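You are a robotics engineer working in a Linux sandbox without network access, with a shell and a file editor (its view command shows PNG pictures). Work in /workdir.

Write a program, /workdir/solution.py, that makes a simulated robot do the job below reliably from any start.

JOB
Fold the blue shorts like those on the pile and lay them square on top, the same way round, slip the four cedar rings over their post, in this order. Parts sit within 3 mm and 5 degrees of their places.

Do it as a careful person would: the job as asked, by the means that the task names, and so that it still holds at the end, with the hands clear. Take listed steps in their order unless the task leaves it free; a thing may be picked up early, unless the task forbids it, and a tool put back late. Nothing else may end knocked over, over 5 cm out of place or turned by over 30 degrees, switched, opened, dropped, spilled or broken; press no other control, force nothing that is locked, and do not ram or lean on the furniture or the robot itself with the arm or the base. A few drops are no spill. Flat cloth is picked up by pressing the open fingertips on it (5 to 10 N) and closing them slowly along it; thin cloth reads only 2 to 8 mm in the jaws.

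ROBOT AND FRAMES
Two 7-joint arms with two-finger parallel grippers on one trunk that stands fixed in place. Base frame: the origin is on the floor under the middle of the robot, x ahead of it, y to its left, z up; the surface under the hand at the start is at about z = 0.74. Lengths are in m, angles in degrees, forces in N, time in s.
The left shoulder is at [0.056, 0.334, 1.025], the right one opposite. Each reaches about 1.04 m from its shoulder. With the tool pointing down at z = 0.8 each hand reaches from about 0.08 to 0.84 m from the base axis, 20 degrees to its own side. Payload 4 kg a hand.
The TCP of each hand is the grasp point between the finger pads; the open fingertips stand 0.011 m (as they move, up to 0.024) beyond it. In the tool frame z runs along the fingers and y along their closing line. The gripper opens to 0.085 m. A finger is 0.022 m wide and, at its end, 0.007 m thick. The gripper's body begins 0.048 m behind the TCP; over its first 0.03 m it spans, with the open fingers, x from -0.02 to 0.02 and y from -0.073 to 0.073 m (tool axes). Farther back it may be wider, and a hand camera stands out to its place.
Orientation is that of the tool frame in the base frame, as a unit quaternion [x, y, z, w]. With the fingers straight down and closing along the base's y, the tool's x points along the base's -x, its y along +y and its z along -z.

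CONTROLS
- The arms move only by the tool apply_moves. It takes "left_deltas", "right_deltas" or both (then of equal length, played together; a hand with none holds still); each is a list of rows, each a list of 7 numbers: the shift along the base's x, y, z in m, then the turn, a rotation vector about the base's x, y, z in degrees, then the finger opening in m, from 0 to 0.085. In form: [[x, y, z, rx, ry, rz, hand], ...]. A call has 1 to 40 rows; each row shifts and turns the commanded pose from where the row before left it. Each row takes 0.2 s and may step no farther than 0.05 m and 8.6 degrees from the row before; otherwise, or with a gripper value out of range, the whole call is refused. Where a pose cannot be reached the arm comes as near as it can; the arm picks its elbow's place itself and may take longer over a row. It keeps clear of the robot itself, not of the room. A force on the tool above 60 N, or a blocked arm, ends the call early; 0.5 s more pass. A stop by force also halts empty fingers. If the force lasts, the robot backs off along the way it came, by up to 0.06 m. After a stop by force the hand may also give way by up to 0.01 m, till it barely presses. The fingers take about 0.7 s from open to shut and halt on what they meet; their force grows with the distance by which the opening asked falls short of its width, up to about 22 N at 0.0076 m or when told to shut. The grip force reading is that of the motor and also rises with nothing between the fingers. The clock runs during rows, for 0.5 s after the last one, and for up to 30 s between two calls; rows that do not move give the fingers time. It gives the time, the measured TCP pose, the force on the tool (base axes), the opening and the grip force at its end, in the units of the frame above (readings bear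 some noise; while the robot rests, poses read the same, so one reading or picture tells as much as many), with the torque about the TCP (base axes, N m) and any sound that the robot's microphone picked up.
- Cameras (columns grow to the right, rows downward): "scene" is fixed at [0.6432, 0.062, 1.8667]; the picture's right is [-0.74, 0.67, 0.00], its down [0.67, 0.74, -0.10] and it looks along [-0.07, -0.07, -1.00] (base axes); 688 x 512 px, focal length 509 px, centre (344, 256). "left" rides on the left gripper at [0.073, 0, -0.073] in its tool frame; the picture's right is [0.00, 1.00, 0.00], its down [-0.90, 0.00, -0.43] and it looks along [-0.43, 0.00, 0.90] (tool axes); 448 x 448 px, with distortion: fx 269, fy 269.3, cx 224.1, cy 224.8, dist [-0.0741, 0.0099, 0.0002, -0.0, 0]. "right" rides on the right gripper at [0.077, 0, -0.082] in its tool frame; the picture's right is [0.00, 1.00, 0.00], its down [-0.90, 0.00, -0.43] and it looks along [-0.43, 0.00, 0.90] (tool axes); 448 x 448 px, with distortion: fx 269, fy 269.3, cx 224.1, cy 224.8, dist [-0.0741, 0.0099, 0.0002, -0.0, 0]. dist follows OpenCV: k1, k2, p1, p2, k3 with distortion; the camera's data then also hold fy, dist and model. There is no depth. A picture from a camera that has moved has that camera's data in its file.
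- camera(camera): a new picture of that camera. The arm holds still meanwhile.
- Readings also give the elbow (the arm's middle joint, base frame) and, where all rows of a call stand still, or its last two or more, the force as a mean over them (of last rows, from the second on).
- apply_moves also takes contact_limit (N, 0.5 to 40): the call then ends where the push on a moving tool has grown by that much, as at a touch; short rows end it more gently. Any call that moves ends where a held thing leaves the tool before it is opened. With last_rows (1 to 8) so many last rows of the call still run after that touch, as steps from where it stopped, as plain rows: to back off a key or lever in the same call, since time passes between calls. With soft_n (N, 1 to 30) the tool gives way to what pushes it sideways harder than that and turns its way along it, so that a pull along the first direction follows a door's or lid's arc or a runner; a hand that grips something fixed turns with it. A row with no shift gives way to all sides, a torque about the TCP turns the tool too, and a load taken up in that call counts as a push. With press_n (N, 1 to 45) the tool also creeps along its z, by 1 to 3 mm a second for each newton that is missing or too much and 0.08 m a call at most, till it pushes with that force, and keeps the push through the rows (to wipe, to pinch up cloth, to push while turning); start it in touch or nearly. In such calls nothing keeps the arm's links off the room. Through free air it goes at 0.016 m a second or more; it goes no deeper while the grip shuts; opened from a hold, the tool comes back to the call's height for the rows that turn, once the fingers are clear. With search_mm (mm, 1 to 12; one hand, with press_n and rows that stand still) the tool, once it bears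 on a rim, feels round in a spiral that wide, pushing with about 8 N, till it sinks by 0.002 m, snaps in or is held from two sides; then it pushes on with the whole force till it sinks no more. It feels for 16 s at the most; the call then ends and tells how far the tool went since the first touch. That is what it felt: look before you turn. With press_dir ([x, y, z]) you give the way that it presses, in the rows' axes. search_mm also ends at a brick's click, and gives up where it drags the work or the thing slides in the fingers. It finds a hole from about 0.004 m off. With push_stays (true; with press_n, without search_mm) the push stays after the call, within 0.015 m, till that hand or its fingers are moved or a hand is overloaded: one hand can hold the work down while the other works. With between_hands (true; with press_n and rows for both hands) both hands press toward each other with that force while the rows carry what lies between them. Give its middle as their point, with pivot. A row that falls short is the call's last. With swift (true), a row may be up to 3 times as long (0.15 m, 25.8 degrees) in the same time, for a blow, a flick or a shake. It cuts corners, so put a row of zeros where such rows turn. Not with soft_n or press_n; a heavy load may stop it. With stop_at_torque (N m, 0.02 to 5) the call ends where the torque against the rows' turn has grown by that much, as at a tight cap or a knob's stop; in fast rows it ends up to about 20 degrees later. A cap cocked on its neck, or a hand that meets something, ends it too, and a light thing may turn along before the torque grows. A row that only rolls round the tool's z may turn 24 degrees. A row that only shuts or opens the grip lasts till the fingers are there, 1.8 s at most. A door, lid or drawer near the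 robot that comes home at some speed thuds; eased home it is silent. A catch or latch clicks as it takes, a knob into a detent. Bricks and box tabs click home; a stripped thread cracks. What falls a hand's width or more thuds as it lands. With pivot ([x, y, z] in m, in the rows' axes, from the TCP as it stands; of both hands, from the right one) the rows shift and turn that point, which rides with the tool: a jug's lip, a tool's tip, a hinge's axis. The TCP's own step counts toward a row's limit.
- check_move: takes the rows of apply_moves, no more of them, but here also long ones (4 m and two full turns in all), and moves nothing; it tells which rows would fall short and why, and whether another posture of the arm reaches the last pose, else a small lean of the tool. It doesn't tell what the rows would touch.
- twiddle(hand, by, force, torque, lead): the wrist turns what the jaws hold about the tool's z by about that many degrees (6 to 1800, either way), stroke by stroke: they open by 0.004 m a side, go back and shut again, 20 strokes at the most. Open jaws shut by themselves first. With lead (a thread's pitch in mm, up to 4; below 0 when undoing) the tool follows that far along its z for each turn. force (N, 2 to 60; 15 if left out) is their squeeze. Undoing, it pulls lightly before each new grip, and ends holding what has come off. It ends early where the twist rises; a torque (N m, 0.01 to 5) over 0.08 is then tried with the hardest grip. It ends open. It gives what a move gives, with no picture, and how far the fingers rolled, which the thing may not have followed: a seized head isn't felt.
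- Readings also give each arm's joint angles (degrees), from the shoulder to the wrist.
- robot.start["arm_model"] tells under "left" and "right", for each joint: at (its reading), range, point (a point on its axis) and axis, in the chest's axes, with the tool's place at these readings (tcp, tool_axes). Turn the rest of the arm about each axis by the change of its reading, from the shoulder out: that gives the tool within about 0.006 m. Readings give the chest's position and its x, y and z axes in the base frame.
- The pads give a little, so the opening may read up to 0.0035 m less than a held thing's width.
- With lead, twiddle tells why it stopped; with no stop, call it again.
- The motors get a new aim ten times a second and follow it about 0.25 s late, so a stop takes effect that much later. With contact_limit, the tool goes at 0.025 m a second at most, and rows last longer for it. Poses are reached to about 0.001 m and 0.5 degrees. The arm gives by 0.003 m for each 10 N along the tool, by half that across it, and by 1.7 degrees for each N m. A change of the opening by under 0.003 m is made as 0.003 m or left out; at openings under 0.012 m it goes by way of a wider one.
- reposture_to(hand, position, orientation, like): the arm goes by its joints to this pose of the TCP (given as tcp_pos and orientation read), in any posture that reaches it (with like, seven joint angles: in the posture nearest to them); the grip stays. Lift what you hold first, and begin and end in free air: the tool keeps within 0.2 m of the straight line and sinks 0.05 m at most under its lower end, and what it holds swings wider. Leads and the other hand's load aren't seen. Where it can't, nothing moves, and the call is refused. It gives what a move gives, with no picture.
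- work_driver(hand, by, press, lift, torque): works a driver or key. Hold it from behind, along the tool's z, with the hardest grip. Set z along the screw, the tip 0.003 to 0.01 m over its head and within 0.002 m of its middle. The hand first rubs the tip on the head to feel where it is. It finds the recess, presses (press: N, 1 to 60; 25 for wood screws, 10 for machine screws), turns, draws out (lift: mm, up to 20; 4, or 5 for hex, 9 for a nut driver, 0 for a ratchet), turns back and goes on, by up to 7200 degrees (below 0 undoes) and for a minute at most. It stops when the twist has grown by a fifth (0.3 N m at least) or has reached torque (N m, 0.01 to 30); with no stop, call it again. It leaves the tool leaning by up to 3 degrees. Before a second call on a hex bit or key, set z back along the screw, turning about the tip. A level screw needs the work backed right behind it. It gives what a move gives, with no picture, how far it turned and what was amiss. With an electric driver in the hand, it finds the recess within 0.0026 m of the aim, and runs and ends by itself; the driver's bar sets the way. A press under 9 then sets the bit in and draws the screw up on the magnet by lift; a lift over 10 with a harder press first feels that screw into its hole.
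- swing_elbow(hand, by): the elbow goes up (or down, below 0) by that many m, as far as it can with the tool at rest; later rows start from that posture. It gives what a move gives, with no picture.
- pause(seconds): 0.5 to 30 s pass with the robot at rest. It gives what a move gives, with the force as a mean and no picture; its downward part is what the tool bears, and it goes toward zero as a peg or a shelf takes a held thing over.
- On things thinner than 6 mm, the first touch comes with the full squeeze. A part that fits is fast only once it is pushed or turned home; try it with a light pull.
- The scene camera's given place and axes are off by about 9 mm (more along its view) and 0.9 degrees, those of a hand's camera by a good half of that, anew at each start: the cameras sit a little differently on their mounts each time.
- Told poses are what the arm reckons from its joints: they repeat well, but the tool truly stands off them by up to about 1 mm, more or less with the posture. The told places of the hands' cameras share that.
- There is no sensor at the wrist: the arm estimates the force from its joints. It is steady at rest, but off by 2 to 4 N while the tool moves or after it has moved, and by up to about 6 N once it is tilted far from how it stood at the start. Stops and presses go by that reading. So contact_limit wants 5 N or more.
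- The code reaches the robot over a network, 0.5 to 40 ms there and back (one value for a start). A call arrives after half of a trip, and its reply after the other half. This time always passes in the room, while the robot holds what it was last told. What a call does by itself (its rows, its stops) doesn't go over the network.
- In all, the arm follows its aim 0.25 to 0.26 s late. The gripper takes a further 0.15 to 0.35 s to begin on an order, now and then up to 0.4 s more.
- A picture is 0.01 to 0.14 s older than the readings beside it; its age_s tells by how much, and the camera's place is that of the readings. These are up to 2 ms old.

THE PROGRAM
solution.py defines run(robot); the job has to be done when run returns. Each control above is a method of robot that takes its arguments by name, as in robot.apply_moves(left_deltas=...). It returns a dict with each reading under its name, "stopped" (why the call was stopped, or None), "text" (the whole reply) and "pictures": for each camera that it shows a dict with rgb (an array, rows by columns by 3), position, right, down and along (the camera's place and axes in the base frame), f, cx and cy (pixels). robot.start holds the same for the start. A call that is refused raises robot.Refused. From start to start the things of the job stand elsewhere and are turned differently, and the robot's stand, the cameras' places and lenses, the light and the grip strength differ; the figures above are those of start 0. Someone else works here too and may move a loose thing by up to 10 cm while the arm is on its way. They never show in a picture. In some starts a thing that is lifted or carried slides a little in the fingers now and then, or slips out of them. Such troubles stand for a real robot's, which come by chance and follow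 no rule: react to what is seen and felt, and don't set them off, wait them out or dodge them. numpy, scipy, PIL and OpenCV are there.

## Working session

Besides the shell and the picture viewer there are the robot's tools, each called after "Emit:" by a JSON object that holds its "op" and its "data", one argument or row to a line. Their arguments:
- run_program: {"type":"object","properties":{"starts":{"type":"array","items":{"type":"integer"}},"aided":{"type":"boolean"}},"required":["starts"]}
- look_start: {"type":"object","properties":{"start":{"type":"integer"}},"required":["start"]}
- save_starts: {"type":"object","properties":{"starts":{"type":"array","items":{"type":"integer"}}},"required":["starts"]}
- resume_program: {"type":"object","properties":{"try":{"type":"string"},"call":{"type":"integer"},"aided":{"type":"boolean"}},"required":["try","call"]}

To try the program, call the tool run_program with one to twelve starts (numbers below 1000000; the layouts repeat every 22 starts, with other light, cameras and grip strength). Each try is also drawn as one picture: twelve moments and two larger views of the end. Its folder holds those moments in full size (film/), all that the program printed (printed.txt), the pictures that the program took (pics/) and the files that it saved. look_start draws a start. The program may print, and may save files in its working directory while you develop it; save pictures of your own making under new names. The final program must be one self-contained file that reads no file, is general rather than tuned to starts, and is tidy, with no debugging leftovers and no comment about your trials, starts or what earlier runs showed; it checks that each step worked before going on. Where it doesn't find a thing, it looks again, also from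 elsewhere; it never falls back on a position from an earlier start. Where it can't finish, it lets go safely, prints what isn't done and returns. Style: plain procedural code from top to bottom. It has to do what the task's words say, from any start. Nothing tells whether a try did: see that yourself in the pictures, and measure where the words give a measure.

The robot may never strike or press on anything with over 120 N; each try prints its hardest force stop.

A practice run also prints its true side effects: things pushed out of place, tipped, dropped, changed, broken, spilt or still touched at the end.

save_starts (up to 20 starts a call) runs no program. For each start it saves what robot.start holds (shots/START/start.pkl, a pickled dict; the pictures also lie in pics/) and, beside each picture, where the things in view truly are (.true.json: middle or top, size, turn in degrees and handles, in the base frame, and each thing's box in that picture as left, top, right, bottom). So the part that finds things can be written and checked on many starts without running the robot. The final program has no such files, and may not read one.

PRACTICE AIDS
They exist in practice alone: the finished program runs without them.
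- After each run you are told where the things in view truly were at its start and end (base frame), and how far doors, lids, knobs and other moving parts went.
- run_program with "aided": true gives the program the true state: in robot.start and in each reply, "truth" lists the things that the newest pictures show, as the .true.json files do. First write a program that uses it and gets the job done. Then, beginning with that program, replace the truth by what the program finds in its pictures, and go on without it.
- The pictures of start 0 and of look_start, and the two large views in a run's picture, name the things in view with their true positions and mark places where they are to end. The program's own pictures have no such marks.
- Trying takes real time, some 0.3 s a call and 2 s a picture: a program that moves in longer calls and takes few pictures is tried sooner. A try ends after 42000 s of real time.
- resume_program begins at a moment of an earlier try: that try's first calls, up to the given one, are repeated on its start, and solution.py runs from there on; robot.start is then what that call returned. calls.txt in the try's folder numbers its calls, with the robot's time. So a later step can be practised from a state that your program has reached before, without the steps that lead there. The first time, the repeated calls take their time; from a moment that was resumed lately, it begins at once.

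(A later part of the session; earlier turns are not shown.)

```bash
cd /workdir && cat src/f.py src/z.py
```

```text
# ---------------------------------------------------------------- handling the cloth

WAIST_BITE, FOLD_BITE, FOLD_TILT, HANG_TILT, END_TILT, ARCH = 0.035, 0.04, 12, 10, 50, 0.45


def fingertip(hand):
    return position(hand) + orientation(hand).apply([0, 0, 0.02])


def holding(hand, tip, rotation):
    """The pose that has the shut fingertips at tip, tipped as far as the reach needs and clear of table and pile."""
    rotation = reaching(hand, tip - rotation.apply([0, 0, 0.02]), rotation)
    rotation = reaching(hand, tip - rotation.apply([0, 0, 0.02]), rotation)
    p = tip - rotation.apply([0, 0, 0.02])
    ground = TABLE + 0.003 + PILE_HEIGHT * (on_pile(p, 0.04) > 0)
    return at(p, max(p[2], ground + hangs_below(rotation, 0.035))), rotation


def grip_level(hand, point, inward, tilt):
    """The level rotation for a grip at a point, leaning enough to reach it once tilted toward inward."""
    return level(hand, at(point, TABLE + 0.07) - WRIST * np.sin(np.radians(tilt)) * inward, inward)


def grip_way(hand, point, inward, opening, bite=0.0, tilt=0):
    """Waypoints that press the open fingertips on the cloth, and waypoints that close them.

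    Without a bite both fingers close on the point. With one, the point is on the cloth's edge: the inner finger stays
    that far inside while the outer one sweeps along the table and gathers all layers.
    """
    tipping = turn(leftward(inward), -tilt)
    farthest = max((point + inward * (bite and bite - part * opening) for part in (0, 0.5)), key=lambda p: span(p, shoulder(hand)))
    rotation = tipping * grip_level(hand, farthest, inward, tilt)

    def tcp(width):
        sweep = inward * (bite - width - 0.004) + tipping.apply(inward) * (width / 2 + 0.004) - 0.0015 * UP
        return at(point, TABLE + 0.001) + (sweep if bite else 0) - tip_offset(rotation, width)

    down = [(tcp(opening) + height * UP, rotation, opening, rows) for height, rows in ((0.05, 1), (0.008, 2), (0, 1))]
    widths = np.linspace(opening, 0.014, 4)[1:] if bite else [0.045] * int(opening > 0.055)
    return down, [(tcp(width), rotation, width) for width in widths] + [(tcp(0.014 if bite else 0.035), rotation, 0.0)]


def pinch_way(hand, point, closing, opening):
    """A pinch that closes along the given direction if the arm can manage that, else as near to it as it can."""
    easiest = wrap(2 * (outward(hand, point) + 90 - heading(closing))) / 2
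    for part in np.linspace(0, 1, 10):
        inward = way(heading(closing) + part * easiest)
        if lean_of(level(hand, at(point, TABLE + 0.05), inward)) < 56 and strain(hand, point, inward) < 0.015:
            break
    return grip_way(hand, point, inward, opening)


def manageable(ways):
    """Whether the arms reach these grips and keep clear of each other."""
    poses = {hand: ways[hand][0][0][:2] for hand in ways}
    return all(slack(hand, *poses[hand]) > -0.006 for hand in ways) and (len(ways) == 1 or crowding(
        {hand: poses[hand][0] for hand in HANDS}, {hand: poses[hand][1].apply(UP) for hand in HANDS}) < 0.015)


def hover(hand, p, rotation):
    above = at(p, TABLE + HOVER - 0.03)
    return travel(hand, above, reaching(hand, above, rotation))


def holds(hand):
    return now["opening"][hand] == 0 and 0.0012 < gap(hand) < 0.032


def let_go(aways):
    """Open, and draw each hand off the cloth along its direction."""
    ways = {}
    for hand, away in aways.items():
        p, rotation = position(hand), orientation(hand)
        off, clear = p + 0.04 * away + 0.018 * UP, at(p + 0.05 * away, max(p[2] + 0.018, TABLE + HOVER))
        off, clear = (q - over(np.linalg.norm(q - shoulder(hand)), 1.015) * way(outward(hand, q)) for q in (off, clear))
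        ways[hand] = [(None, None, min(gap(hand) + 0.028, OPEN)), (off, reaching(hand, off, rotation)),
                      (clear, reaching(hand, clear, rotation), OPEN)]
    if not move(ways):
        for hand in aways:
            rise(hand)


def grip(ways):
    """Take the cloth with each hand along its waypoints. If any hand misses, all let go."""
    for hand in sorted(HANDS, key=lambda hand: hand == now["looked"], reverse=True):
        hover(hand, *ways[hand][0][0][:2]) if hand in ways else rest(hand)
    move({hand: ways[hand][0] for hand in ways})
    if all(np.linalg.norm(position(hand) - ways[hand][0][-1][0]) < 0.02 for hand in ways):
        move({hand: ways[hand][1] for hand in ways})
    if all(holds(hand) for hand in ways):
        return True
    let_go({hand: np.zeros(3) for hand in ways})
    return False


def carry(ways):
    """Play waypoints with cloth in hand. After a stop, go on with the rest, so that the cloth still comes down gently."""
    while not move(ways) and any(holds(hand) for hand in ways):
        reached = np.argmin(sum(np.linalg.norm(np.array([p[0] for p in ways[hand]]) - position(hand), axis=1) for hand in ways))
        ways = {hand: points[reached + 1:] for hand, points in ways.items()}
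        if not all(ways.values()):
            break
    return all(holds(hand) for hand in ways)


def within_reach(tips):
    """Places for the fingertips, shifted together until the arms can hold cloth there."""
    front, ahead = now["table"]
    for hand in list(tips) * 6:
        arm = tips[hand] - shoulder(hand)
        pull = (over(0.36, span(arm, 0)) - over(np.linalg.norm(arm), 1.03)) * unit(at(arm)) - over((tips[hand] - front) @ ahead, 0.63) * ahead
        tips = {h: tip + pull for h, tip in tips.items()}
    return tips


def tauten(height, most):
    """Lift the cloth, draw the hands apart until it pulls, and tell how far apart they should stay."""
    middle, line = (fingertip("left") + fingertip("right")) / 2, at(fingertip("left") - fingertip("right"))

    def apart(width):
        tips = within_reach({hand: at(middle + SIDE[hand] * width / 2 * unit(line), TABLE + height) for hand in HANDS})
        return {hand: [holding(hand, tips[hand], orientation(hand))] for hand in HANDS}

    width = span(line, 0) - 0.006
    if carry(apart(width)) and most > width:
        move(apart(most), step=np.clip((most - width) / 25, 0.003, 0.005), contact_limit=7)
    return np.linalg.norm(fingertip("left") - fingertip("right")) - 0.003


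def lay(lead, plan, width, lengths):
    """Lift the cloth with both hands till it hangs free, then lower it on a slope so that it comes to lie flat behind them."""
    _, place, forward = plan
    middle, line = (fingertip("left") + fingertip("right")) / 2, fingertip("left") - fingertip("right")
    first, last = (wrap(heading(v) - 90) + 90 for v in (line, SIDE[lead] * leftward(forward)))

    def tips(centre, angle, hang):
        heights = {hand: TABLE + 0.01 + hang * (lengths[hand] + 0.02) for hand in HANDS}
        half = np.sqrt(width ** 2 - (heights["left"] - heights["right"]) ** 2) / 2
        return within_reach({hand: at(centre + SIDE[hand] * half * way(angle), heights[hand]) for hand in HANDS})

    run = (place - sum(tips(place - (max(lengths.values()) + 0.08) * forward, last, 1).values()) / 2) @ forward
    stages = [(middle + part * (place - run * forward - middle), first + part * (last - first), hang)
              for part, hang in ((0.1, 0.85), (0.3, 1), (0.55, 1), (0.8, 1), (1, 1))]
    stages += [(place - part * run * forward, last, hang) for part, hang in ((0.8, 0.83), (0.55, 0.56), (0.28, 0.28), (0, 0))]

    def waypoints(hand, lean):
        yaw = outward(hand, position(hand)) + wrap(yaw_of(orientation(hand)) - outward(hand, position(hand)))
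        for stage in stages:
            tip = tips(*stage)[hand]
            out = outward(hand, tip)
            yield holding(hand, tip, turn(way(out - 90), lean) * upright(out + np.clip(yaw + stage[1] - first - out, -140, 140)))

    def tightness(ways):
        places = {hand: np.array([p for p, _ in ways[hand]]) for hand in HANDS}
        return over(crowding(places, {hand: np.array([r.apply(UP) for _, r in ways[hand]]) for hand in HANDS}), 0.01).sum()

    held = carry(min(({hand: list(waypoints(hand, lean)) for hand, lean in zip(HANDS, leans)}
                      for leans in ((0, 0), (35, 0), (0, 35), (60, 0), (0, 60))), key=tightness))
    let_go({hand: unit(0.6 * forward + SIDE[hand] * way(last)) for hand in HANDS})
    now["shorts"] = np.array([place - 0.5 * max(lengths.values()) * forward])
    return held


def fetch(a, b):
    """Drag the shorts by one of two points to where the hands can take both."""
    spots = on_table(np.arange(0.04, 0.5, 0.02)[:, None], np.arange(-0.4, 0.5, 0.02)).reshape(-1, 3)
    blocked = on_pile(spots, 0.08) + sum(over(0.15, span(spots, thing["place"])) for thing in now["things"])
    options = []
    for point, second in ((a, b), (b, a)):
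        follows = spots + unit(at(second - spots)) * np.minimum(span(second, spots), span(a, b))[:, None]
        cost = np.minimum(taking_cost(spots, follows), taking_cost(follows, spots)) + 10 * blocked
        cost += 0.1 * abs(span(spots, point) - 0.15) + over(span(a, b), span(second, spots))
        for hand in HANDS:
            total = cost + 10 * (strain(hand, point) + strain(hand, spots))
            options.append((total.min(), hand, point, spots[total.argmin()]))
    _, hand, point, goal = min(options, key=lambda option: option[0])
    if grip({hand: pinch_way(hand, point, unit(at(goal - point)), 0.045)}):
        rotation = upright(yaw_of(orientation(hand)))
        carry({hand: [holding(hand, at(p, TABLE + z), rotation) for p, z in ((point, 0.04), (goal, 0.04), (goal, 0.012))]})
        let_go({hand: unit(at(goal - point))})


def open_out(view, waist, inset):
    """Hang the shorts from two corners that lie far apart, sewn ones if possible, and lay them down again.

    Pinched well inside the outline, only the uppermost layer comes along, so that a fold falls open.
    """
    found = [(point + inset * inward, inward, 0.07 * sewn + now["dice"].normal(0, 0.012 * min(now["tries"], 4)))
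             for point, inward, sewn in find_corners(view, waist)]
    pairs = [(a, b, min(span(a[0], b[0]), 0.42) + a[2] + b[2]) for a in found for b in found if span(a[0], b[0]) > 0.19]
    now["tries"] += 1
    if not pairs:
        return take_up(view["middle"])
    pairs.sort(key=lambda pair: 0.3 * taking_cost(pair[0][0], pair[1][0]) - pair[2])
    for a, b, _ in pairs[:4]:
        ways = {hand: pinch_way(hand, p, way(outward(hand, p) + 90), 0.05) for hand, p in zip(HANDS, (a[0], b[0]))}
        if manageable(ways):
            if grip(ways):
                width = tauten(0.28, 0.5)
                plans = {lead: plan_opening(lead, width) for lead in HANDS}
                lead = min(HANDS, key=lambda hand: plans[hand][0])
                lay(lead, plans[lead], width, dict.fromkeys(HANDS, 0.44))
            return
    a, b, _ = max(pairs, key=lambda pair: pair[2])
    fetch(a[0], b[0])


def spread(waist):
    """Hang the shorts from both ends of the waistband and lay them flat."""
    ends = [(end["point"] - 0.023 * end["along"], end["along"]) for end in waist["ends"]]
    options = []
    for a, b in (ends, ends[::-1]):
        ways = {hand: pinch_way(hand, *end, 0.04) for hand, end in zip(HANDS, (a, b))}
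        for lead in HANDS if manageable(ways) else []:
            plan = plan_spreading(lead, heading(a[0] - b[0]))
            options.append((taking_cost(a[0], b[0]) + plan[0], lead, plan, ways))
    if not options:
        return fetch(ends[0][0], ends[1][0])
    _, lead, plan, ways = min(options, key=lambda option: option[0])
    if grip(ways):
        lay(lead, plan, tauten(0.25, WAIST - 0.03), dict.fromkeys(HANDS, 0.44))


def halve(middle, legs):
    """Fold the flat shorts lengthwise: hang them from their middle line and lay them down sideways.

    Returns the way from waist to hems of the folded shorts, or None.
    """
    down = unit(at((legs[0] + legs[1]) / 2 - middle))
    tips = [corner - 0.022 * down + side * 0.02 * leftward(down) for corner, side in zip(legs, (1, -1))]
    across = unit(at(tips[1] - tips[0]))
    across = across if span(*tips) > 0.04 and abs(across @ down) < 0.45 else -leftward(down)
    opening, hems = np.clip(span(*tips), 0.06, OPEN), (tips[0] + tips[1]) / 2
    for lead in sorted(HANDS, key=lambda hand: halving_cost(hand, middle, hems) + now["halving"][hand][0]):
        hand = other(lead)
        ways = {lead: grip_way(lead, middle, down, WAIST_BITE + 0.02, WAIST_BITE, 3), hand: grip_way(hand, hems, across, opening)}
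        if manageable(ways):
            break
    else:
        return None
    if span(*tips) > OPEN + 0.004:
        rest(lead)
        for tip, inward in ((tips[0], across), (tips[1], -across)):
            press, slid = (grip_way(hand, p, inward, OPEN, OPEN, 6)[0] for p in (tip, hems - inward * OPEN / 2))
            press, slid = (grip_way(hand, p + inward * 0.004, inward, 0.0)[0] for p in (tip, hems - inward * 0.035))
            hover(hand, *press[0][:2])
            move({hand: press + [(slid[-1][0], None, None, 2), (slid[0][0],)]})
    if not grip(ways):
        return None
    held = lay(lead, now["halving"][lead], tauten(0.15, LENGTH - 0.02), {lead: 0.19, hand: 0.25})
    return -leftward(now["halving"][lead][2]) if held else None


def extent(view, origin, ahead):
    """How far the cloth reaches along a direction and to the right of it, each as (least, most)."""
    offsets = view["edge"] - origin
    return np.array([np.percentile(offsets @ axis, (1, 99)) for axis in (ahead, -leftward(ahead))])


def fold_across(view, origin, ahead):
    """Turn the waist half over onto the legs, till it reaches past the hems as on the pile."""
    waist = leave(view, origin + 0.1 * ahead - 0.09 * leftward(ahead), -ahead)
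    hem = leave(view, origin + 0.3 * ahead - 0.16 * leftward(ahead), ahead)
    aside = np.clip(FOLDED_WIDTH + 0.006 - np.ptp(extent(view, origin, ahead)[1]), -0.015, 0.02)
    run = ((hem - waist) @ ahead + 0.07 - 2 * WAIST_BITE) * ahead + aside * leftward(ahead)
    start = at(waist + WAIST_BITE * ahead, TABLE + 0.012)
    hand = min(HANDS, key=lambda hand: flip_cost(hand, waist, start + run))
    if not grip({hand: grip_way(hand, waist, ahead, WAIST_BITE + 0.02, WAIST_BITE, 6)}):
        return False
    rotation = grip_level(hand, waist, ahead, 6)
    parts = np.array([0.05, 0.2, 0.35, 0.5, 0.65, 0.8, 0.93, 1])
    heights = ARCH * span(run, 0) * (1 - abs(2 * parts - 1) ** 1.3) ** (1 / 1.3)
    carry({hand: [holding(hand, start + part * run + height * UP, turn(leftward(ahead), 46 * part - 6) * rotation)
                  for part, height in zip(parts, heights)]})
    let_go({hand: ahead})
    now["shorts"] = np.array([start + 0.75 * run])
    return True


def stack(view, origin, inward):
    """Take the folded shorts by the middle of their cross fold and lay them on the pile from its far edge to its near one."""
    corner, ahead = now["pile"]
    lengthwise, across = extent(view, origin, inward)
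    fold = leave(view, origin + 0.1 * inward - across.mean() * leftward(inward), -inward)
    hand = min(HANDS, key=lambda hand: stack_cost(hand, fold, inward))
    if not grip({hand: grip_way(hand, fold, inward, FOLD_BITE + 0.02, FOLD_BITE, FOLD_TILT)}):
        return False
    rotation = grip_level(hand, fold, inward, FOLD_TILT)
    depth = FOLD_BITE + FOLDED_LENGTH / 2 + (fold - origin) @ inward - lengthwise.mean()
    goal = corner + depth * ahead - FOLDED_WIDTH / 2 * leftward(ahead) + (PILE_HEIGHT + 0.014) * UP
    roll = wrap(yaw_of(rotation) + heading(ahead) - heading(inward) - outward(hand, goal))
    roll += wrap(outward(hand, goal) - outward(hand, fold)) - wrap(yaw_of(rotation) - outward(hand, fold))
    hang = FOLDED_LENGTH - FOLD_BITE + 0.015
    lifted, above = at(fold + 0.13 * inward, goal[2] + hang), goal + 0.12 * ahead + hang * UP
    stages = [(at(fold + 0.06 * inward, TABLE + 0.1), 0, FOLD_TILT), (lifted, 0, HANG_TILT)]
    stages += [(lifted + part * (above - lifted), part, HANG_TILT) for part in (0.33, 0.67, 1)]
    stages += [(goal + (hang + 0.02) * ahead + hang * UP, 1, HANG_TILT)]
    stages += [(goal + part * (hang + 0.02) * ahead + height * hang * UP, 1, END_TILT + part * (HANG_TILT - END_TILT))
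               for part, height in ((0.8, 0.8), (0.55, 0.5), (0.3, 0.24), (0.12, 0.07), (0, 0))]
    points = []
    for tip, part, tilt in stages:
        turned, along = turn(UP, part * roll) * rotation, turn(UP, part * roll).apply(inward)
        if part == 1:
            tilt += lean_needed(hand, tip, turn(leftward(along), -tilt) * turned, -leftward(along), int(95 - tilt))
        points.append(holding(hand, within_reach({hand: tip})[hand], turn(leftward(along), -tilt) * turned))
    carry({hand: points})
    let_go({hand: -ahead})
    return True


def take_up(point):
    """Pinch the uppermost layer at a point, lift the shorts by it and draw them out over the free part of the table."""
    hand = nearest(point)
    down, _ = pinch_way(hand, point, way(outward(hand, point) + 90), 0.05)
    p, rotation = down[-1][:2]
    rest(other(hand))
    hover(hand, p, rotation)
    go(hand, p + 0.075 * UP, rotation, 0.05)
    go(hand, p + PILE_HEIGHT * (on_pile(point, 0) > 0) * UP, contact_limit=7)
    go(hand, position(hand) - 0.001 * UP, opening=0.0)
    if not holds(hand):
        return let_go({hand: np.zeros(3)})
    _, place, forward = now["spreading"][min(HANDS, key=lambda lead: now["spreading"][lead][0])]
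    tips = [at(point, TABLE + 0.55)] + [at(place - back * forward, TABLE + z) for back, z in ((0.42, 0.55), (0.24, 0.25), (0, 0.01))]
    carry({hand: [holding(hand, within_reach({hand: tip})[hand], upright(outward(hand, tip))) for tip in tips]})
    let_go({hand: forward})
    now["shorts"] = np.array([place - 0.25 * forward])


def find_shorts(height, thickness):
    """Look at the shorts where they should be, or else search the table."""
    view = look(now["shorts"].mean(0), height, thickness)
    if view is None:
        places = [p for p in find_blue(scan()) if on_pile(p, 0) == 0]
        view = look(places[0]) if places else None
    if view:
        now["shorts"] = view["edge"]
    return view


def find_pile():
    """Look again where the pile lies."""
    view = look(placed(PILE, *now["pile"]).mean(0), 0.42, PILE_HEIGHT - 0.004, pile=True)
    origin, ahead, misfit = fit_shape(view, PILE, [heading(now["pile"][1])]) if view else (None, None, 1)
    if misfit < 0.02:
        now["pile"] = origin, ahead


def flatten_and_halve(inset):
    """Work the shorts flat and fold them lengthwise. Returns the way from their waist to their hems, or None."""
    area = 0
    while now["steps"] < STEPS:
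        view = find_shorts(0.5 if area else 0.42, 0.005)
        now["steps"] += 1
        if view is None:
            take_up(placed(PILE, *now["pile"]).mean(0))
            continue
        waist = find_waist(view)
        if waist and waist["whole"]:
            legs = waist["seam"] and view["area"] > 0.165 and find_legs(view, *waist["seam"])
            ahead = halve(waist["seam"][0], legs) if legs else None
            if ahead is not None:
                return ahead
            if not legs or now["looked"]:
                spread(waist)
        else:
            stuck = view["area"] < min(1.08 * area, 0.13) and now["tries"] % 2
            open_out(view, waist, 0.05 if stuck else inset)
        area, inset = view["area"], 0.024
    return None


def fold_shorts():
    """Work the shorts from a heap to the pile. Each step is judged by the next look, and a bad one is undone."""
    now.update(steps=0, tries=0, dice=np.random.default_rng(0))
    now["halving"] = {hand: plan_halving(hand) for hand in HANDS}
    now["spreading"] = {hand: plan_spreading(hand) for hand in HANDS}
    inset = 0.024
    while now["steps"] < STEPS:
        ahead, inset = flatten_and_halve(inset), 0.05
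        view = ahead is not None and find_shorts(0.46, 0.008)
        if not view:
            continue
        origin, ahead, misfit = fit_shape(view, HALVED, [heading(ahead)])
        if misfit > 0.05 or not any(fold_across(view, origin, ahead) for attempt in range(1)):
            continue
        find_pile()
        view = find_shorts(0.42, 0.014)
        if not view:
            continue
        origin, ahead, misfit = fit_shape(view, FOLDED, [heading(ahead)])
        if misfit < 0.07 and stack(view, origin, ahead) and lies_neatly():
            return True
    return False


def lies_neatly():
    return True


# ---------------------------------------------------------------- the job

def run(robot):
    begin(robot)
    if not survey():
        print("Not done: the shorts, the pile, the post or the rings were not found; nothing was moved.")
    else:
        make_room()
        if not fold_shorts():
            print("Not done: the shorts do not lie folded on the pile.")
        if not return_post():
            print("Not done: the post is not back in its place.")
        if not thread_rings():
            print("Not done: not all four rings are on the post.")
    for hand in HANDS:
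        rise(hand)
    for hand in HANDS:
        rest(hand)
```

```bash
cd /workdir && cat src/l.py src/s.py src/d.py src/v1.py
```

```text
# ---------------------------------------------------------------- planning two-handed moves

def strain(hand, p, closing=None):
    """How far points on the table are beyond the easy reach of fingers that close along a direction."""
    d = at(p - shoulder(hand))
    along = 0 if closing is None else dot(d, closing)
    across = np.sqrt(over(dot(d, d), along ** 2))
    return over(np.sqrt(along ** 2 + over(across, 0.26) ** 2 + 0.008), 0.70) + over(0.34, np.linalg.norm(d, axis=-1))


def least_lean(hand, p, closing=None):
    """The fingers' direction at points where the tool closes level along a direction and leans as little as it can."""
    d = p - shoulder(hand)
    aside = 0 * d if closing is None else dot(d, closing)[..., None] * closing
    far = np.linalg.norm(d - aside, axis=-1, keepdims=True)
    short = (dot(d, d)[..., None] + WRIST ** 2 - 0.72 ** 2) / (2 * WRIST * far)
    lean = np.clip(np.arcsin(np.clip(d[..., 2:] / far, -1, 1)) + np.arcsin(np.clip(short, -1, 1)), 0, 1.6)
    return np.sin(lean) * unit(at(d - aside)) - np.cos(lean) * UP


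def crowding(places, fingers=None):
    """How much too close the arms come with the hands at these places and their fingers in these directions."""
    limbs = []
    for hand in HANDS:
        tcp = places[hand] - shoulder(hand)
        wrist = tcp - WRIST * (fingers[hand] if fingers else least_lean(hand, places[hand]))
        elbow = elbow_for(wrist)
        points = [tcp + part * (wrist - tcp) for part in (0.12, 0.4, 0.7, 1)] + [(wrist + elbow) / 2, elbow, elbow / 2, 0 * elbow]
        limbs.append((shoulder(hand) + np.stack(points, -2)).astype(np.float32))
    apart = np.linalg.norm(limbs[0][..., :, None, :] - limbs[1][..., None, :, :], axis=-1).min((-1, -2))
    return over(0.19, apart) + over(places["right"][..., 1], places["left"][..., 1])


def taking_cost(a, b):
    """The cost of taking the cloth at point a with the left hand and at b with the right one."""
    cost = 6 * crowding({"left": at(a, TABLE + 0.06), "right": at(b, TABLE + 0.06)})
    return cost + sum(8 * strain(hand, p) + 0.4 * over(span(p, shoulder(hand)), 0.84) for hand, p in zip(HANDS, (a, b)))


def plan_lay(lead, width, length, breadth, then):
    """The best way to lay down cloth that hangs from both hands, with lead on the left as they go forward.

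    Returns the cost, the point between the hands at the end, and the direction of travel. The cloth trails by length
    and reaches out by breadth to each side; then(point) prices what is to be done with it next.
    """
    depth, along, angle = np.meshgrid(np.arange(0.03, 0.6, 0.02), np.arange(-0.46, 0.6, 0.02), np.arange(0, 360, 7.5))
    place, forward = on_table(depth.ravel(), along.ravel()), way(angle.ravel())
    sides = {lead: width / 2, other(lead): -width / 2}

    def point(back, side, height=0.0):
        return place - back * forward + side * leftward(forward) + height * UP

    cost = 0
    for hand, side in sides.items():
        start, end = point(length, side), point(0, side)
        far, depth = span(start, shoulder(hand)), dot(start - now["table"][0], now["table"][1])
        cost += 8 * (strain(hand, end) + off_table(end, -0.07) + over(depth, 0.61) + over(0.36, far))
        cost += 5 * over(far, 1.0) + 0.5 * over(span(point(length + 0.08, side), shoulder(hand)), 1.0)
        cost += 0.1 * over(span(end, shoulder(hand)), 0.7) + 0.5 * (off_table(end, 0.05) + on_pile(end, 0.06))
    for back in np.linspace(0, length, 4):
        for side, weight in ((-1, 0.3), (-0.65, 2), (0, 3), (0.65, 2), (1, 0.3)):
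            p = point(back, side * (width / 2 + (breadth - width / 2) * min(0.3 + 1.3 * back / length, 1)))
            cost += weight * off_table(p, 0.02) + 0.03 * off_table(p, 0.08) + (0.4 if side else 5) * on_pile(p, 0.06)
    for thing in now["things"]:
        cost += 3 * depth_in(thing["place"], place, forward, (-length - 0.1, 0.12), (-breadth - 0.07, breadth + 0.07))
    keep = np.argsort(cost)[:9000]
    place, forward, cost = place[keep], forward[keep], cost[keep]
    cost += then(point)
    for part in (0, 0.5, 1):
        cost += 1.5 * crowding({hand: point(part * length, side, part * length + 0.03) for hand, side in sides.items()})
    return cost.min(), place[cost.argmin()], forward[cost.argmin()]


def stack_cost(hand, fold, inward):
    """The cost for a hand of taking the folded shorts by their cross fold and laying them on the pile."""
    far = placed(np.array([(0.3, FOLDED_WIDTH / 2)]), *now["pile"])[0] - shoulder(hand)
    return (8 * strain(hand, fold, inward) + over(span(fold, shoulder(hand)), 0.66)
            + 5 * over(span(far, 0), 0.98) + 0.1 * abs(np.cross(unit(far), now["pile"][1])[2]))


def flip_cost(hand, waist, landing):
    along = unit(at(landing - waist))
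    return sum(8 * strain(hand, p, along) + 0.5 * over(span(p, shoulder(hand)), 0.68) for p in (waist - 0.03 * along, landing))


def plan_halving(lead):
    """Lay the shorts hanging from their middle line, waist in the lead hand, where one hand can fold and take them."""
    def then(point):
        waist, landing, fold = point(0.09, 0.23), point(0.09, -0.3), point(0.13, -0.03)
        flip = [flip_cost(hand, waist, landing) for hand in HANDS]
        take = [stack_cost(hand, fold, unit(waist - landing)) for hand in HANDS]
        rim = [point(back, side) for back, side in ((0, 0.24), (0.19, 0.24), (0.29, -0.24), (0, -0.24), (0, -0.3), (0.19, -0.3))]
        return np.minimum(*flip) + np.minimum(*take) + sum(3 * (off_table(p, 0.03) + on_pile(p, 0.05)) for p in rim)

    return plan_lay(lead, 0.40, 0.25, 0.24, then)


def halving_cost(lead, middle, hems):
    """The cost of taking the flat shorts by the waist's middle with the lead hand, and by the hems with the other."""
    down = unit(hems - middle)
    places = {lead: at(middle, TABLE + 0.03), other(lead): at(hems, TABLE + 0.03)}
    closings = {lead: down, other(lead): leftward(down)}
    cost = 4 * crowding(places, {hand: least_lean(hand, places[hand], closings[hand]) for hand in HANDS})
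    return cost + sum(8 * strain(h, places[h], closings[h]) + 0.4 * over(span(places[h], shoulder(h)), 0.72) for h in HANDS)


def plan_spreading(lead, line=None):
    """Lay the shorts hanging from their waist where they can be halved next. The hands' line now has this heading."""
    def then(point):
        cost = np.minimum(*(halving_cost(hand, point(-0.02, 0), point(0.42, 0)) + now["halving"][hand][0] for hand in HANDS))
        cost += 6 * (off_table(point(0, 0), 0.06) + off_table(point(0.45, 0), 0.09) + on_pile(point(0.45, 0), 0.1))
        return cost + (0 if line is None else 0.0006 * abs(wrap(heading(SIDE[lead] * (point(0, 1) - point(0, 0))) - line)))

    return plan_lay(lead, 0.30, 0.44, 0.29, then)


def plan_opening(lead, width):
    """Lay the shorts hanging from any two corners so that their far end can be taken and spread next."""
    cost, _, onward = now["spreading"][other(lead)]

    def then(point):
        pairs = [(point(0.38, 0.06), point(0.22, -0.2)), (point(0.22, 0.2), point(0.38, -0.06))]
        reach = sum(taking_cost(*pair[::SIDE[lead]]) for pair in pairs)
        return cost + 0.3 * reach + 0.001 * abs(wrap(heading(point(1, 0) - point(0, 0)) - heading(onward)))

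    return plan_lay(lead, width, 0.42, max(0.23, width / 2 + 0.05), then)


# ---------------------------------------------------------------- the table and what is on it

def brightening(pictures, normal, offsets, along):
    """How strongly the pictures turn from dark to bright across a line, for each offset along its normal."""
    points = TABLE * UP + offsets[:, None, None] * normal + along[:, None] * leftward(normal)
    total = np.zeros(len(offsets))
    for picture in pictures:
        rgb, seen = colours(picture, points)
        shade = np.log(rgb.sum(-1) + 30)
        seen &= (rgb.max(-1) > 30) & ~blue(rgb)
        step = shade[4:] - shade[:-4]
        total[2:-2] += (np.sign(step) * np.clip(abs(step) - 0.15, 0, 0.5) * (seen[4:] & seen[:-4])).sum(1)
    return gaussian_filter1d(total, 1)


def find_table(first, later):
    """The middle of the table's front edge and the direction into the table. Its ends show only in later pictures."""
    offsets, angles = np.arange(0.3, 0.65, 0.004), np.arange(-70, 70.1, 1.0)
    scores = np.array([brightening(first, way(a), offsets, np.arange(-0.7, 0.7, 0.02)) for a in angles])
    best = np.unravel_index(scores.argmax(), scores.shape)
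    ahead, front = way(angles[best[0]]), offsets[best[1]]
    middles, depths = np.arange(-0.25, 0.25, 0.004), front + np.arange(0.02, TABLE_DEPTH, 0.02)
    right = brightening(first + later, leftward(ahead), middles - TABLE_LENGTH / 2, -depths)
    left = brightening(first + later, -leftward(ahead), -middles[::-1] - TABLE_LENGTH / 2, depths)[::-1]
    return at(front * ahead + bool(later) * middles[(left + right).argmax()] * leftward(ahead), TABLE), ahead


def on_table(depth, along):
    """The point so far into the table and so far to the left of its middle."""
    front, ahead = now["table"]
    return front + np.multiply.outer(depth, ahead) + np.multiply.outer(along, leftward(ahead))


def off_table(points, margin):
    """How far points lie outside the table top, shrunk by a margin."""
    front, ahead = now["table"]
    depth, along = dot(points - front, ahead), dot(points - front, leftward(ahead))
    return over(abs(depth - TABLE_DEPTH / 2), TABLE_DEPTH / 2 - margin) + over(abs(along), TABLE_LENGTH / 2 - margin)


def on_pile(points, margin):
    return depth_in(points, *now["pile"], (-margin, FOLDED_LENGTH + margin), (-FOLDED_WIDTH - margin, margin))


def scan(depth=0.21, shift=0.0):
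    """Pictures along the whole table."""
    pictures = []
    for along in (0.57, 0.19, -0.19, -0.57):
        target = on_table(depth, along + shift)
        hand = nearest(target)
        pictures.append(glance(hand, target, 0.52, np.clip(wrap(heading(now["table"][1]) - outward(hand, target)), -60, 60)))
    return pictures


def list_things(pictures):
    """The loose rings and the post in the pictures, each at the place given by the nearest of them."""
    things = []
    found = [wooden_things(picture, on_table(TABLE_DEPTH / 2, 0), 0.85) for picture in pictures]
    for kind in ("post", "ring"):
        seen = sorted(((span(p, picture["position"]), k, p) for k, picture in enumerate(pictures) for p in found[k][kind]),
                      key=lambda s: s[:2])
        for group in groups([s[2] for s in seen], 0.036):
            place = seen[group[0]][2]
            if all(span(place, t["place"]) > 0.07 for t in things if t["kind"] == "post"):
                things.append({"kind": kind, "place": place})
    return things


def every(kind):
    return [thing for thing in now["things"] if thing["kind"] == kind]


def find_things(pictures):
    """Find the post and the rings that are not yet on it, looking again from elsewhere while some are missing."""
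    for depth, shift in ((0.21, 0), (0.42, -0.1), (0.12, 0.15), (None, None)):
        now["things"] = list_things(pictures)
        if len(every("post")) == 1 and len(every("ring")) >= 4 - now["threaded"]:
            return True
        if depth:
            pictures += scan(depth, shift)
    return False


def find_blue(pictures):
    """The middles of the blue things on the table, the largest first."""
    points = grid(on_table(TABLE_DEPTH / 2, 0) + 0.015 * UP, 0.9, 0.006)
    votes = np.zeros(points.shape[:2])
    for picture in pictures:
        rgb, seen = colours(picture, points)
        votes += seen * np.where(blue(rgb), 1, -1.1)
    return [points[part].mean(0) for part in blobs(opened((votes > 0) & (off_table(points, 0) == 0), 0.03, 0.006), 300)]


def survey():
    """Find the table, the rings, the post, the pile and the shorts, and calibrate both hands' cameras."""
    pictures = [dict(picture, camera=name, gap=OPEN) for name, picture in now["robot"].start["pictures"].items()]
    now.update(table=find_table(pictures, []), threaded=0)
    views = scan()
    now["table"] = find_table(pictures, views)
    if not find_things(views):
        return False
    for hand in HANDS[::-1]:
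        rings = sorted(every("ring"), key=lambda ring: abs(span(ring["place"], shoulder(hand)) - 0.55))
        if not any(calibrate(hand, ring["place"]) for ring in rings):
            return False
    now["table"] = find_table(pictures, views)
    find_things(views)
    places = find_blue(views)[:2]
    if len(places) < 2:
        places = find_blue(scan(0.4, 0.1))[:2]
    views = [view for view in (look(place, 0.45, PILE_HEIGHT - 0.004, pile=True) for place in places) if view]
    if len(views) < 2:
        return False
    fits = [fit_shape(view, PILE, range(0, 360, 45)) for view in views]
    k = np.argmin([fit[2] for fit in fits])
    now.update(pile=fits[k][:2], shorts=views[1 - k]["edge"])
    return fits[k][2] < 0.03


# ---------------------------------------------------------------- dev
import time, os, pickle, traceback
T0 = time.time()
def fmt(x):
    if isinstance(x, (np.ndarray, float, np.floating)): return np.round(np.asarray(x, float), 3).tolist()
    if isinstance(x, (tuple, list)): return [fmt(y) for y in x]
    if isinstance(x, dict): return '<view>' if 'mask' in x else '<pic>' if 'rgb' in x else {k: fmt(v) for k, v in x.items()}
    if isinstance(x, Rotation): return 'R'
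    return x
def log(*a):
    with open("log.txt", "a") as f: print(*[fmt(x) for x in a], file=f)
def note(tag, *hands):
    r = now["reading"]
    extra = [l for l in r['text'].split('\n') if l and not l.startswith(('stops so far', 'left_', 'right_', 'chest', 'time_s')) and 'allow a turn' not in l]
    log(f"   {tag} t={r['time_s']} real={time.time()-T0:.0f}", *[f"{h[0]}:{np.round(r[h+'_tcp_pos'],3).tolist()} lean{lean_of(orientation(h)):.0f} F{r[h+'_force']} g{r[h+'_finger_gap']}" for h in hands], extra or '')
_move, _travel = move, travel
def move(ways, **k):
    ok = _move(ways, **k); note('move' if ok else 'MOVE!', *ways); return ok
def travel(hand, p, rotation):
    ok = _travel(hand, p, rotation)
    if not ok: note('TRAVEL!', hand); log('   wanted', p)
    return ok
def photo(hand):
    r = now["robot"].camera(camera=hand); now["looked"] = hand; now["n"] = now.get("n", 0) + 1
    p = dict(r["pictures"][hand], camera=hand, gap=gap(hand))
    for t in r.get("truth") or []:
        if t["name"] == "blue shorts": now["true"] = t
    pickle.dump(dict(pic=p, truth=r.get("truth"), mount=now["mount"][hand], t=now["reading"]["time_s"]), open(f"s{now['n']:03d}.pkl", "wb"))
    return p
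def scene(tag):
    r = now["robot"].camera(camera="scene"); now["n"] = now.get("n", 0) + 1
    pickle.dump(dict(pic=dict(r["pictures"]["scene"], camera="scene"), truth=r.get("truth"), t=now["reading"]["time_s"]), open(f"s{now['n']:03d}_{tag}.pkl", "wb"))
_look = look
def look(*a, **k):
    v = _look(*a, **k); now["v"] = now.get("v", 0) + 1
    log("VIEW", now["v"], "pic", now["n"], v and v["area"], {k: now.get("true", {}).get(k) for k in ("own_corners", "neck", "top_z", "lies_open")})
    if v: np.savez_compressed(f"v{now['v']:02d}.npz", origin=v["points"][0, 0], rgb=np.clip(v["rgb"], 0, 255).astype(np.uint8), mask=v["mask"])
    return v
def traced(name, args=True, result=True):
    f = globals()[name]
    def g(*a, **k):
        if args: log(">", name, f"real={time.time()-T0:.0f}", *(a if args is True else args(*a)))
        r = f(*a, **k)
        if result: log("<", name, r if result is True else result(r))
        return r
    globals()[name] = g
for n in ("calibrate", "shift", "thread", "lay", "halve", "stack", "fold_across", "open_out", "drag", "make_room", "return_post", "thread_rings"): traced(n)
for n in ("fit_shape", "find_legs", "find_table", "list_things", "plan_halving", "plan_spreading", "grip", "spot", "fold_shorts"): traced(n, False)
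traced("find_waist", False, lambda r: r and (r[0], r[1], [len(h) * CELL for h in r[2]]))
traced("spread", lambda *a: (), False)
_survey = survey
def survey():
    ok = _survey(); log("SURVEY", ok, now["mount"], now.get("pile")); pickle.dump({k: now.get(k) for k in ("table", "pile", "mount", "things")}, open("world.pkl", "wb")); return ok
_carry = carry
def carry(ways):
    ok = _carry(ways)
    if len(ways) == 1: scene("carry")
    return ok
START = int(("x_start0" + os.getcwd()).split("start")[-1].split("_")[0].split("/")[0])
_fold_shorts = fold_shorts
def fold_shorts():
    try: return _fold_shorts()
    except Exception: log(traceback.format_exc()); print("EXC"); return False
_run = run
def run(robot):
    try: _run(robot)
    except Exception: log(traceback.format_exc()); print("EXC")
STEPS = 8
FOLD_BITE, FOLD_TILT, HANG_TILT, END_TILT = [(.04, 12, 10, 50), (.05, 10, 10, 50), (.04, 20, 55, 55), (.03, 15, 0, 45)][{0:0,1:1,2:2,3:3,6:0,8:1,9:2,11:3,14:0,15:1,17:2,20:3}.get(START % 22, 0)]
_stack = stack
def stack(*a):
    ok = _stack(*a)
    c = placed(FOLDED, *now["pile"]).mean(0); look(c, .42, .04, pile=True); glance(nearest(c), c, .3, 60); scene("end")
    return True
```

```bash
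cd /workdir && cat src/p.py src/r.py
```

```text
# ---------------------------------------------------------------- pictures

def photo(hand):
    now["looked"] = hand
    return dict(now["robot"].camera(camera=hand)["pictures"][hand], camera=hand, gap=gap(hand))


def glance(hand, target, height, roll=0, above=15):
    """A picture of a point from as nearly overhead as the arm can, with the point so far above the picture's middle."""
    toward = way(outward(hand, target))
    for slant in np.radians(np.arange(0, 66, 3)):
        eye = target + height * (UP - np.tan(slant) * toward)
        rotation = turn(target - eye, -roll) * frame(target - eye, toward) * turn([0, 1, 0], 25.6 - above)
        p = eye - rotation.apply([0.075, 0, -0.078])
        if slack(hand, p, rotation) > 0.005:
            break
    rise(hand)
    rest(other(hand))
    travel(hand, p, rotation)
    rest(other(hand))
    return photo(hand)


def mounted(picture, mount=None):
    """The camera's true place and axes (rows: right, down, along), given its mounting error."""
    mount = now["mount"][picture["camera"]] if mount is None else mount
    axes = np.array([picture["right"], picture["down"], picture["along"]])
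    return picture["position"] + mount[:3] @ axes, Rotation.from_rotvec(mount[3:]).as_matrix() @ axes


def colours(picture, points, fingers=True):
    """The picture's colours at a grid of points in the room, and where it shows them."""
    eye, axes = mounted(picture)
    ray = (points - eye) @ axes.T
    seen = ray[..., 2] > 0.55 * np.linalg.norm(ray, axis=-1)
    x, y = (np.where(seen, ray[..., k] / np.maximum(ray[..., 2], 1e-6), 0) for k in (0, 1))
    k1, k2, p1, p2, k3 = picture.get("dist", np.zeros(5))
    r = x * x + y * y
    gain = 1 + k1 * r + k2 * r ** 2 + k3 * r ** 3
    column = picture["cx"] + picture["f"] * (x * gain + 2 * p1 * x * y + p2 * (r + 2 * x * x))
    row = picture["cy"] + picture.get("fy", picture["f"]) * (y * gain + p1 * (r + 2 * y * y) + 2 * p2 * x * y)
    height, width = picture["rgb"].shape[:2]
    seen &= (column > 2) & (column < width - 2) & (row > 2) & (row < height - 2)
    if fingers and picture["camera"] in HANDS:
        between = abs(column - picture["cx"]) < 52
        seen &= row < (np.where(between, 355, 245) if picture["gap"] > 0.08 else 215)
    rgb = cv2.remap(np.asarray(picture["rgb"], np.float32), (column - 0.5).astype(np.float32),
                    (row - 0.5).astype(np.float32), cv2.INTER_CUBIC)
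    return np.maximum(rgb, 0), seen


def grid(centre, half, cell):
    """A level square of points; rows run along x and columns along y."""
    steps = np.arange(-half, half, cell)
    return centre + np.stack(np.broadcast_arrays(steps[:, None], steps[None, :], 0.0), -1)


def tint(rgb, weights):
    return rgb @ np.float32(weights) / (rgb.sum(-1) + 20)


def blue(rgb):
    return tint(cv2.GaussianBlur(rgb, (0, 0), 0.7), [-1, 0, 1]) > 0.075


def disk(radius, cell):
    size = 2 * int(round(radius / cell)) + 1
    return cv2.getStructuringElement(cv2.MORPH_ELLIPSE, (size, size))


def opened(mask, radius, cell):
    return cv2.morphologyEx(mask.astype(np.uint8), cv2.MORPH_OPEN, disk(radius, cell)) > 0


def closed(mask, radius, cell):
    return cv2.morphologyEx(mask.astype(np.uint8), cv2.MORPH_CLOSE, disk(radius, cell)) > 0


def blobs(mask, least):
    """The connected parts of a mask with at least so many cells, the largest first."""
    count, labels, stats, _ = cv2.connectedComponentsWithStats(mask.astype(np.uint8))
    return [labels == k for k in sorted(range(1, count), key=lambda k: -stats[k, 4]) if stats[k, 4] >= least]


# ---------------------------------------------------------------- seeing rings and post

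def round_edge(picture, rough, radius, fingers=True):
    """Fit the outline of a level wooden disk, as thick as a ring, near a rough centre. None if it does not fit."""
    eye, _ = mounted(picture)
    rays = way(np.arange(0, 360, 6))
    centre, grown = np.array(rough, float), 0.0
    for width in (0.009, 0.004):
        slant = at(centre - eye) / (eye[2] - centre[2]) * RING_THICKNESS / 2
        offsets = np.linspace(-width, width, 41)
        reach = radius + grown + abs(rays @ slant)
        rgb, seen = colours(picture, centre + (reach[:, None] + offsets)[..., None] * rays[:, None], fingers)
        warm = cv2.GaussianBlur(rgb @ np.float32([2, -1, -1]), (9, 1), 0)
        drop = warm[:, :-4] - warm[:, 4:]
        good = seen.all(1) & (drop.max(1) > 0.3 * np.median(drop.max(1)))
        if good.sum() < 36:
            return None
        found, design = offsets[2:-2][drop.argmax(1)][good], np.c_[rays[good, :2], np.ones(good.sum())]
        fit = least_squares(lambda v: design @ v - found, np.zeros(3), loss="cauchy", f_scale=0.0005)
        centre += at(fit.x)
        grown += fit.x[2]
    return centre if np.median(abs(fit.fun)) < 0.0012 and abs(grown) < 0.2 * radius else None


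def wooden_things(picture, centre, half):
    """The loose rings and the posts that a picture shows on the table around a point."""
    points = grid(at(centre, TABLE + RING_THICKNESS / 2), half, CELL)
    rgb, seen = colours(picture, points)
    seen &= off_table(points, -0.01) == 0
    if not seen.any():
        return {"ring": [], "post": []}
    rgb = cv2.GaussianBlur(rgb, (0, 0), 1)
    warm, red = tint(rgb, [1, 0, -1]), tint(rgb, [1, -2, 1])
    wood = seen & (warm > np.percentile(warm[seen], 70) + 0.07) & (warm > 0.08)
    posts = [round_edge(picture, points[blob].mean(0), POST_RADIUS)
             for blob in blobs(opened(closed(wood, 0.006, CELL), 0.03, CELL), 1)]
    rings = [round_edge(picture, points[blob].mean(0), RING_RADIUS)
             for blob in blobs(opened(closed(wood & (red > 0.08), 0.012, CELL), 0.012, CELL), 1)]
    posts = [p for p in posts if p is not None]
    return {"ring": [r for r in rings if r is not None and all(span(r, p) > 0.058 for p in posts)], "post": posts}


def groups(points, within):
    """Indices of the points that lie together, the largest group first."""
    found = []
    for k, p in enumerate(points):
        near = [g for g in found if span(p, np.mean([points[j] for j in g], 0)) < within]
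        near[0].append(k) if near else found.append([k])
    return sorted(found, key=len, reverse=True)


def calibrate(hand, target):
    """Look at a ring in several ways, and find the mounting error with which all sightings fall on one spot."""
    sightings = []
    for height, roll, above in ((0.42, -40, -10), (0.26, -75, 10), (0.26, 0, 30), (0.26, 0, -12), (0.26, 75, 10), (0.42, 40, 25)):
        picture = glance(hand, target, height, roll, above)
        eye, axes = mounted(picture)
        for found in wooden_things(picture, target, 0.3).values():
            sightings += [(picture, axes @ (p - eye)) for p in found]

    def spots(mount):
        rays = [(eye, ray @ axes) for picture, ray in sightings for eye, axes in [mounted(picture, mount)]]
        return np.array([eye + ray * (TABLE + RING_THICKNESS / 2 - eye[2]) / ray[2] for eye, ray in rays])

    def misses(mount):
        points = spots(mount)[:, :2]
        apart = [(points[g] - np.average(points[g], 0, weights[g] ** 2)) * weights[g, None] for g in same]
        return np.concatenate([np.concatenate(apart).ravel(), mount / [0.005, 0.005, 0.015, 0.008, 0.008, 0.008]])

    weights = np.array([1 / (0.0002 + 0.002 * ray @ ray) for _, ray in sightings])
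    same = [g for g in groups(spots(now["mount"][hand]), 0.035) if len(g) > 1]
    if not same or len(same[0]) < 4:
        return False
    rough = least_squares(misses, np.zeros(6), loss="soft_l1", x_scale=0.005).x
    now["mount"][hand] = least_squares(misses, rough, loss="cauchy", f_scale=2, x_scale=0.005).x
    return True


# ---------------------------------------------------------------- moving rings and post

def stretch(hand, a, b):
    """How hard it is for a hand to carry a thing between two places without tipping it; over 0.1 it may not manage."""
    a, b = span(a, shoulder(hand)), span(b, shoulder(hand))
    far = np.maximum(a, b)
    return 0.2 * over(far, 0.6) + 3 * (over(far, 0.92) + over(abs(a - b), 0.27) + over(0.35, np.minimum(a, b)))


def free_spot(thing, allowed):
    """The hand and the allowed spot that suit best for putting a thing aside."""
    spots = on_table(np.arange(0.07, 0.56, 0.02)[:, None], np.arange(-0.66, 0.67, 0.02)).reshape(-1, 3)
    free = allowed(spots) & (on_pile(spots, 0.07) == 0)
    for neighbour in now["things"]:
        if neighbour is not thing:
            free &= span(spots, neighbour["place"]) > (0.085 if neighbour["kind"] == thing["kind"] else 0.12)
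    cost = 10 * ~free + 0.1 * span(spots, thing["place"]) + off_table(spots, 0.12)
    cost += 0.7 * np.minimum(*(stretch(hand, spots, now["home"]) for hand in HANDS))
    costs = np.array([cost + stretch(hand, spots, thing["place"]) for hand in HANDS])
    hand, k = np.unravel_index(costs.argmin(), costs.shape)
    return HANDS[hand], at(spots[k], thing["place"][2])


def leaning_out(hand, p, lean):
    return turn(way(outward(hand, p) - 90), lean) * upright(outward(hand, p))


def peek(place, rotation):
    """Where the tool, so turned, shows its camera a place just beyond the fingers."""
    sight, camera = rotation.apply([[-0.1, 0, 1], [0.075, 0, -0.078]])
    return place - camera + sight * (TABLE + HOVER + camera[2] - place[2]) / sight[2]


def spot(picture, thing):
    """Where a picture shows a thing now, or None."""
    others = [t["place"] for t in every(thing["kind"]) if t is not thing]
    found = [p for p in wooden_things(picture, thing["place"], 0.25)[thing["kind"]] if all(span(p, o) > 0.025 for o in others)]
    return min(found, key=lambda p: span(p, thing["place"]), default=None)


def pick_up(hand, thing, goal):
    """Grip a ring or the post's pin, leaning enough to reach the goal as well."""
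    ring = thing["kind"] == "ring"
    rest(other(hand))
    for twist in (0, 0, 0, 45, -45, 80):
        place = thing["place"]
        lean = max(lean_of(level(hand, at(p, TABLE + z), way(outward(hand, p) + 90))) for p in (place, goal) for z in (0.02, 0.12))
        rotation = level(hand, at(place, TABLE + 0.02), way(outward(hand, place) + 90 + ring * twist), lean)
        looking = reaching(hand, peek(place, rotation), rotation)
        travel(hand, peek(place, looking), looking)
        found = spot(photo(hand), thing)
        close = found is not None and span(found, place) < 0.025
        found = spot(glance(hand, place, 0.45), thing) if found is None else found
        if found is None:
            return False
        thing["place"] = found
        if not close:
            continue
        width = 2 * RING_RADIUS if ring else 0.011
        grip = found - rotation.apply(UP) * (tip_length(width) - 0.010)
        grip[2] = TABLE + (0.002 if ring else 0.052) - tip_offset(rotation, width)[2]
        go(hand, at(grip, grip[2] + 0.07), rotation, 0.065)
        if (not ring or go(hand, grip + 0.02 * UP)) and go(hand, grip, contact_limit=10):
            go(hand, opening=max(width - 0.012, 0))
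            if abs(gap(hand) - width) < 0.006:
                return True
            go(hand, opening=0.065)
        rise(hand)
    return False


def swing_to(hand, goal, rotation, height):
    """Carry a thing round the shoulder at a height of the TCP, turning only about the vertical."""
    start, first = position(hand), orientation(hand)
    swing = wrap(outward(hand, goal) - outward(hand, start))
    roll = wrap(yaw_of(rotation) - yaw_of(first))
    points = []
    for part in np.linspace(0, 1, 2 + int(abs(swing) / 15)):
        radius = (1 - part) * span(start, shoulder(hand)) + part * span(goal, shoulder(hand))
        p = at(shoulder(hand) + radius * way(outward(hand, start) + part * swing), height)
        points.append((p, turn(UP, part * roll) * first))
    return move({hand: points + [(goal, rotation)]}) and gap(hand) > now["opening"][hand] + 0.005


def put_down(hand, thing, hold, goal):
    """Set a thing on the table; hold leads from the thing to the TCP. It is carried low unless something tall lies on the way."""
    roll = turn(UP, wrap(outward(hand, goal) - yaw_of(orientation(hand))))
    end = goal + roll.apply(hold)
    line = np.linspace(position(hand), end, 30)
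    clear = 0.11 if thing["kind"] == "ring" else 0.055
    tall = np.vstack([now["shorts"], placed(evenly(PILE, 0.02), *now["pile"])] + [t["place"] for t in every("post") if t is not thing])
    lift = 0.11 if span(line[:, None], tall).min() < clear else 0.03
    done = swing_to(hand, end + 0.012 * UP, roll * orientation(hand), max(end[2] + lift, position(hand)[2]))
    if done:
        go(hand, end - 0.001 * UP, contact_limit=7)
        thing["place"] = goal
    go(hand, opening=0.065)
    rise(hand)
    return done


def shift(hand, thing, goal):
    """Move a thing across the table. If it is missed or lost, find everything again."""
    if pick_up(hand, thing, goal):
        if thing["kind"] == "post" and not now["parked"]:
            now.update(home=thing["place"], parked=True)
        if put_down(hand, thing, position(hand) - thing["place"], goal):
            return True
    find_things([])
    return False


def in_the_way(points):
    """Whether points lie where the shorts will be spread, folded and carried."""
    front, ahead = now["table"]
    side = leftward(ahead) * np.sign((now["shorts"].mean(0) - now["pile"][0]) @ leftward(ahead))
    edge, along = dot(placed(PILE, *now["pile"]) - front, side).max(), dot(points - front, side)
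    return (along > edge - 0.18) & (along < min(edge + 0.82, TABLE_LENGTH / 2 - 0.25)) | (on_pile(points, 0.1) > 0)


def make_room():
    """Put the post and the rings aside."""
    now.update(home=every("post")[0]["place"], parked=False)
    for attempt in range(12):
        crowd = [thing for thing in now["things"] if in_the_way(thing["place"])]
        if not crowd:
            return True
        hand, goal = free_spot(crowd[0], lambda spots: ~in_the_way(spots))
        shift(hand, crowd[0], goal)
    return False


def return_post():
    """Put the post back where it stood."""
    for attempt in range(5):
        if not every("post"):
            return False
        post = every("post")[0]
        hand = min(HANDS, key=lambda hand: stretch(hand, post["place"], now["home"]))
        if not now["parked"] or span(post["place"], now["home"]) < 0.015:
            return True
        if shift(hand, post, now["home"]):
            found = spot(glance(hand, now["home"], 0.3), post)
            if found is None:
                find_things([])
            else:
                post["place"] = found
    return False


def thread(hand, ring, post):
    """Slip one ring over the post."""
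    if not pick_up(hand, ring, post["place"]):
        return False
    hold = position(hand) - ring["place"]
    for attempt in range(5):
        roll = turn(UP, wrap(outward(hand, post["place"]) - yaw_of(orientation(hand))))
        rotation, hold = roll * orientation(hand), roll.apply(hold)
        if not swing_to(hand, peek(post["place"], rotation), rotation, TABLE + HOVER):
            rise(hand)
            return False
        picture = photo(hand)
        found, expected = spot(picture, post), post["place"]
        if found is None:
            break
        post["place"] = found
        if span(found, expected) > 0.02:
            continue
        centre = round_edge(picture, position(hand) - hold, RING_RADIUS, fingers=False)
        hold = hold if centre is None else position(hand) - centre
        seat = TABLE + max((now["threaded"] + 1.7) * RING_THICKNESS, 0.04)
        if go(hand, at(found, TABLE + POST_HEIGHT + 0.016) + hold, rotation):
            go(hand, at(found, seat) + hold, contact_limit=7)
        if gap(hand) < 0.035:
            rise(hand)
            return False
        if (position(hand) - hold)[2] < TABLE + POST_HEIGHT - 0.006:
            go(hand, opening=0.065)
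            rise(hand)
            now["things"] = [thing for thing in now["things"] if thing is not ring]
            travel(hand, peek(found, rotation), rotation)
            picture = photo(hand)
            after = spot(picture, post)
            done = after is not None and span(after, found) < 0.015 and spot(picture, {"kind": "ring", "place": found}) is None
            now["threaded"] += done
            return done
    put_down(hand, ring, hold, ring["place"])
    return False


def thread_rings():
    """Slip all rings over the post; one that no hand can take there directly is first brought nearer."""
    for attempt in range(16):
        if not every("ring"):
            now["things"] = list_things(scan())
            now["threaded"] = min(now["threaded"], 4 - len(every("ring")))
        if not every("ring") or not every("post"):
            break
        post = every("post")[0]
        now["home"] = post["place"]
        ring = min(every("ring"), key=lambda ring: span(ring["place"], post["place"]))
        hand = min(HANDS, key=lambda hand: stretch(hand, ring["place"], post["place"]))
        if stretch(hand, ring["place"], post["place"]) > 0.1:
            hand, goal = free_spot(ring, lambda spots: np.minimum(*(stretch(h, spots, post["place"]) for h in HANDS)) < 0.07)
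            shift(hand, ring, goal)
        elif not thread(hand, ring, post):
            now["threaded"] = 4 - len(every("ring")) if find_things([]) else now["threaded"]
    return now["threaded"] == 4
```

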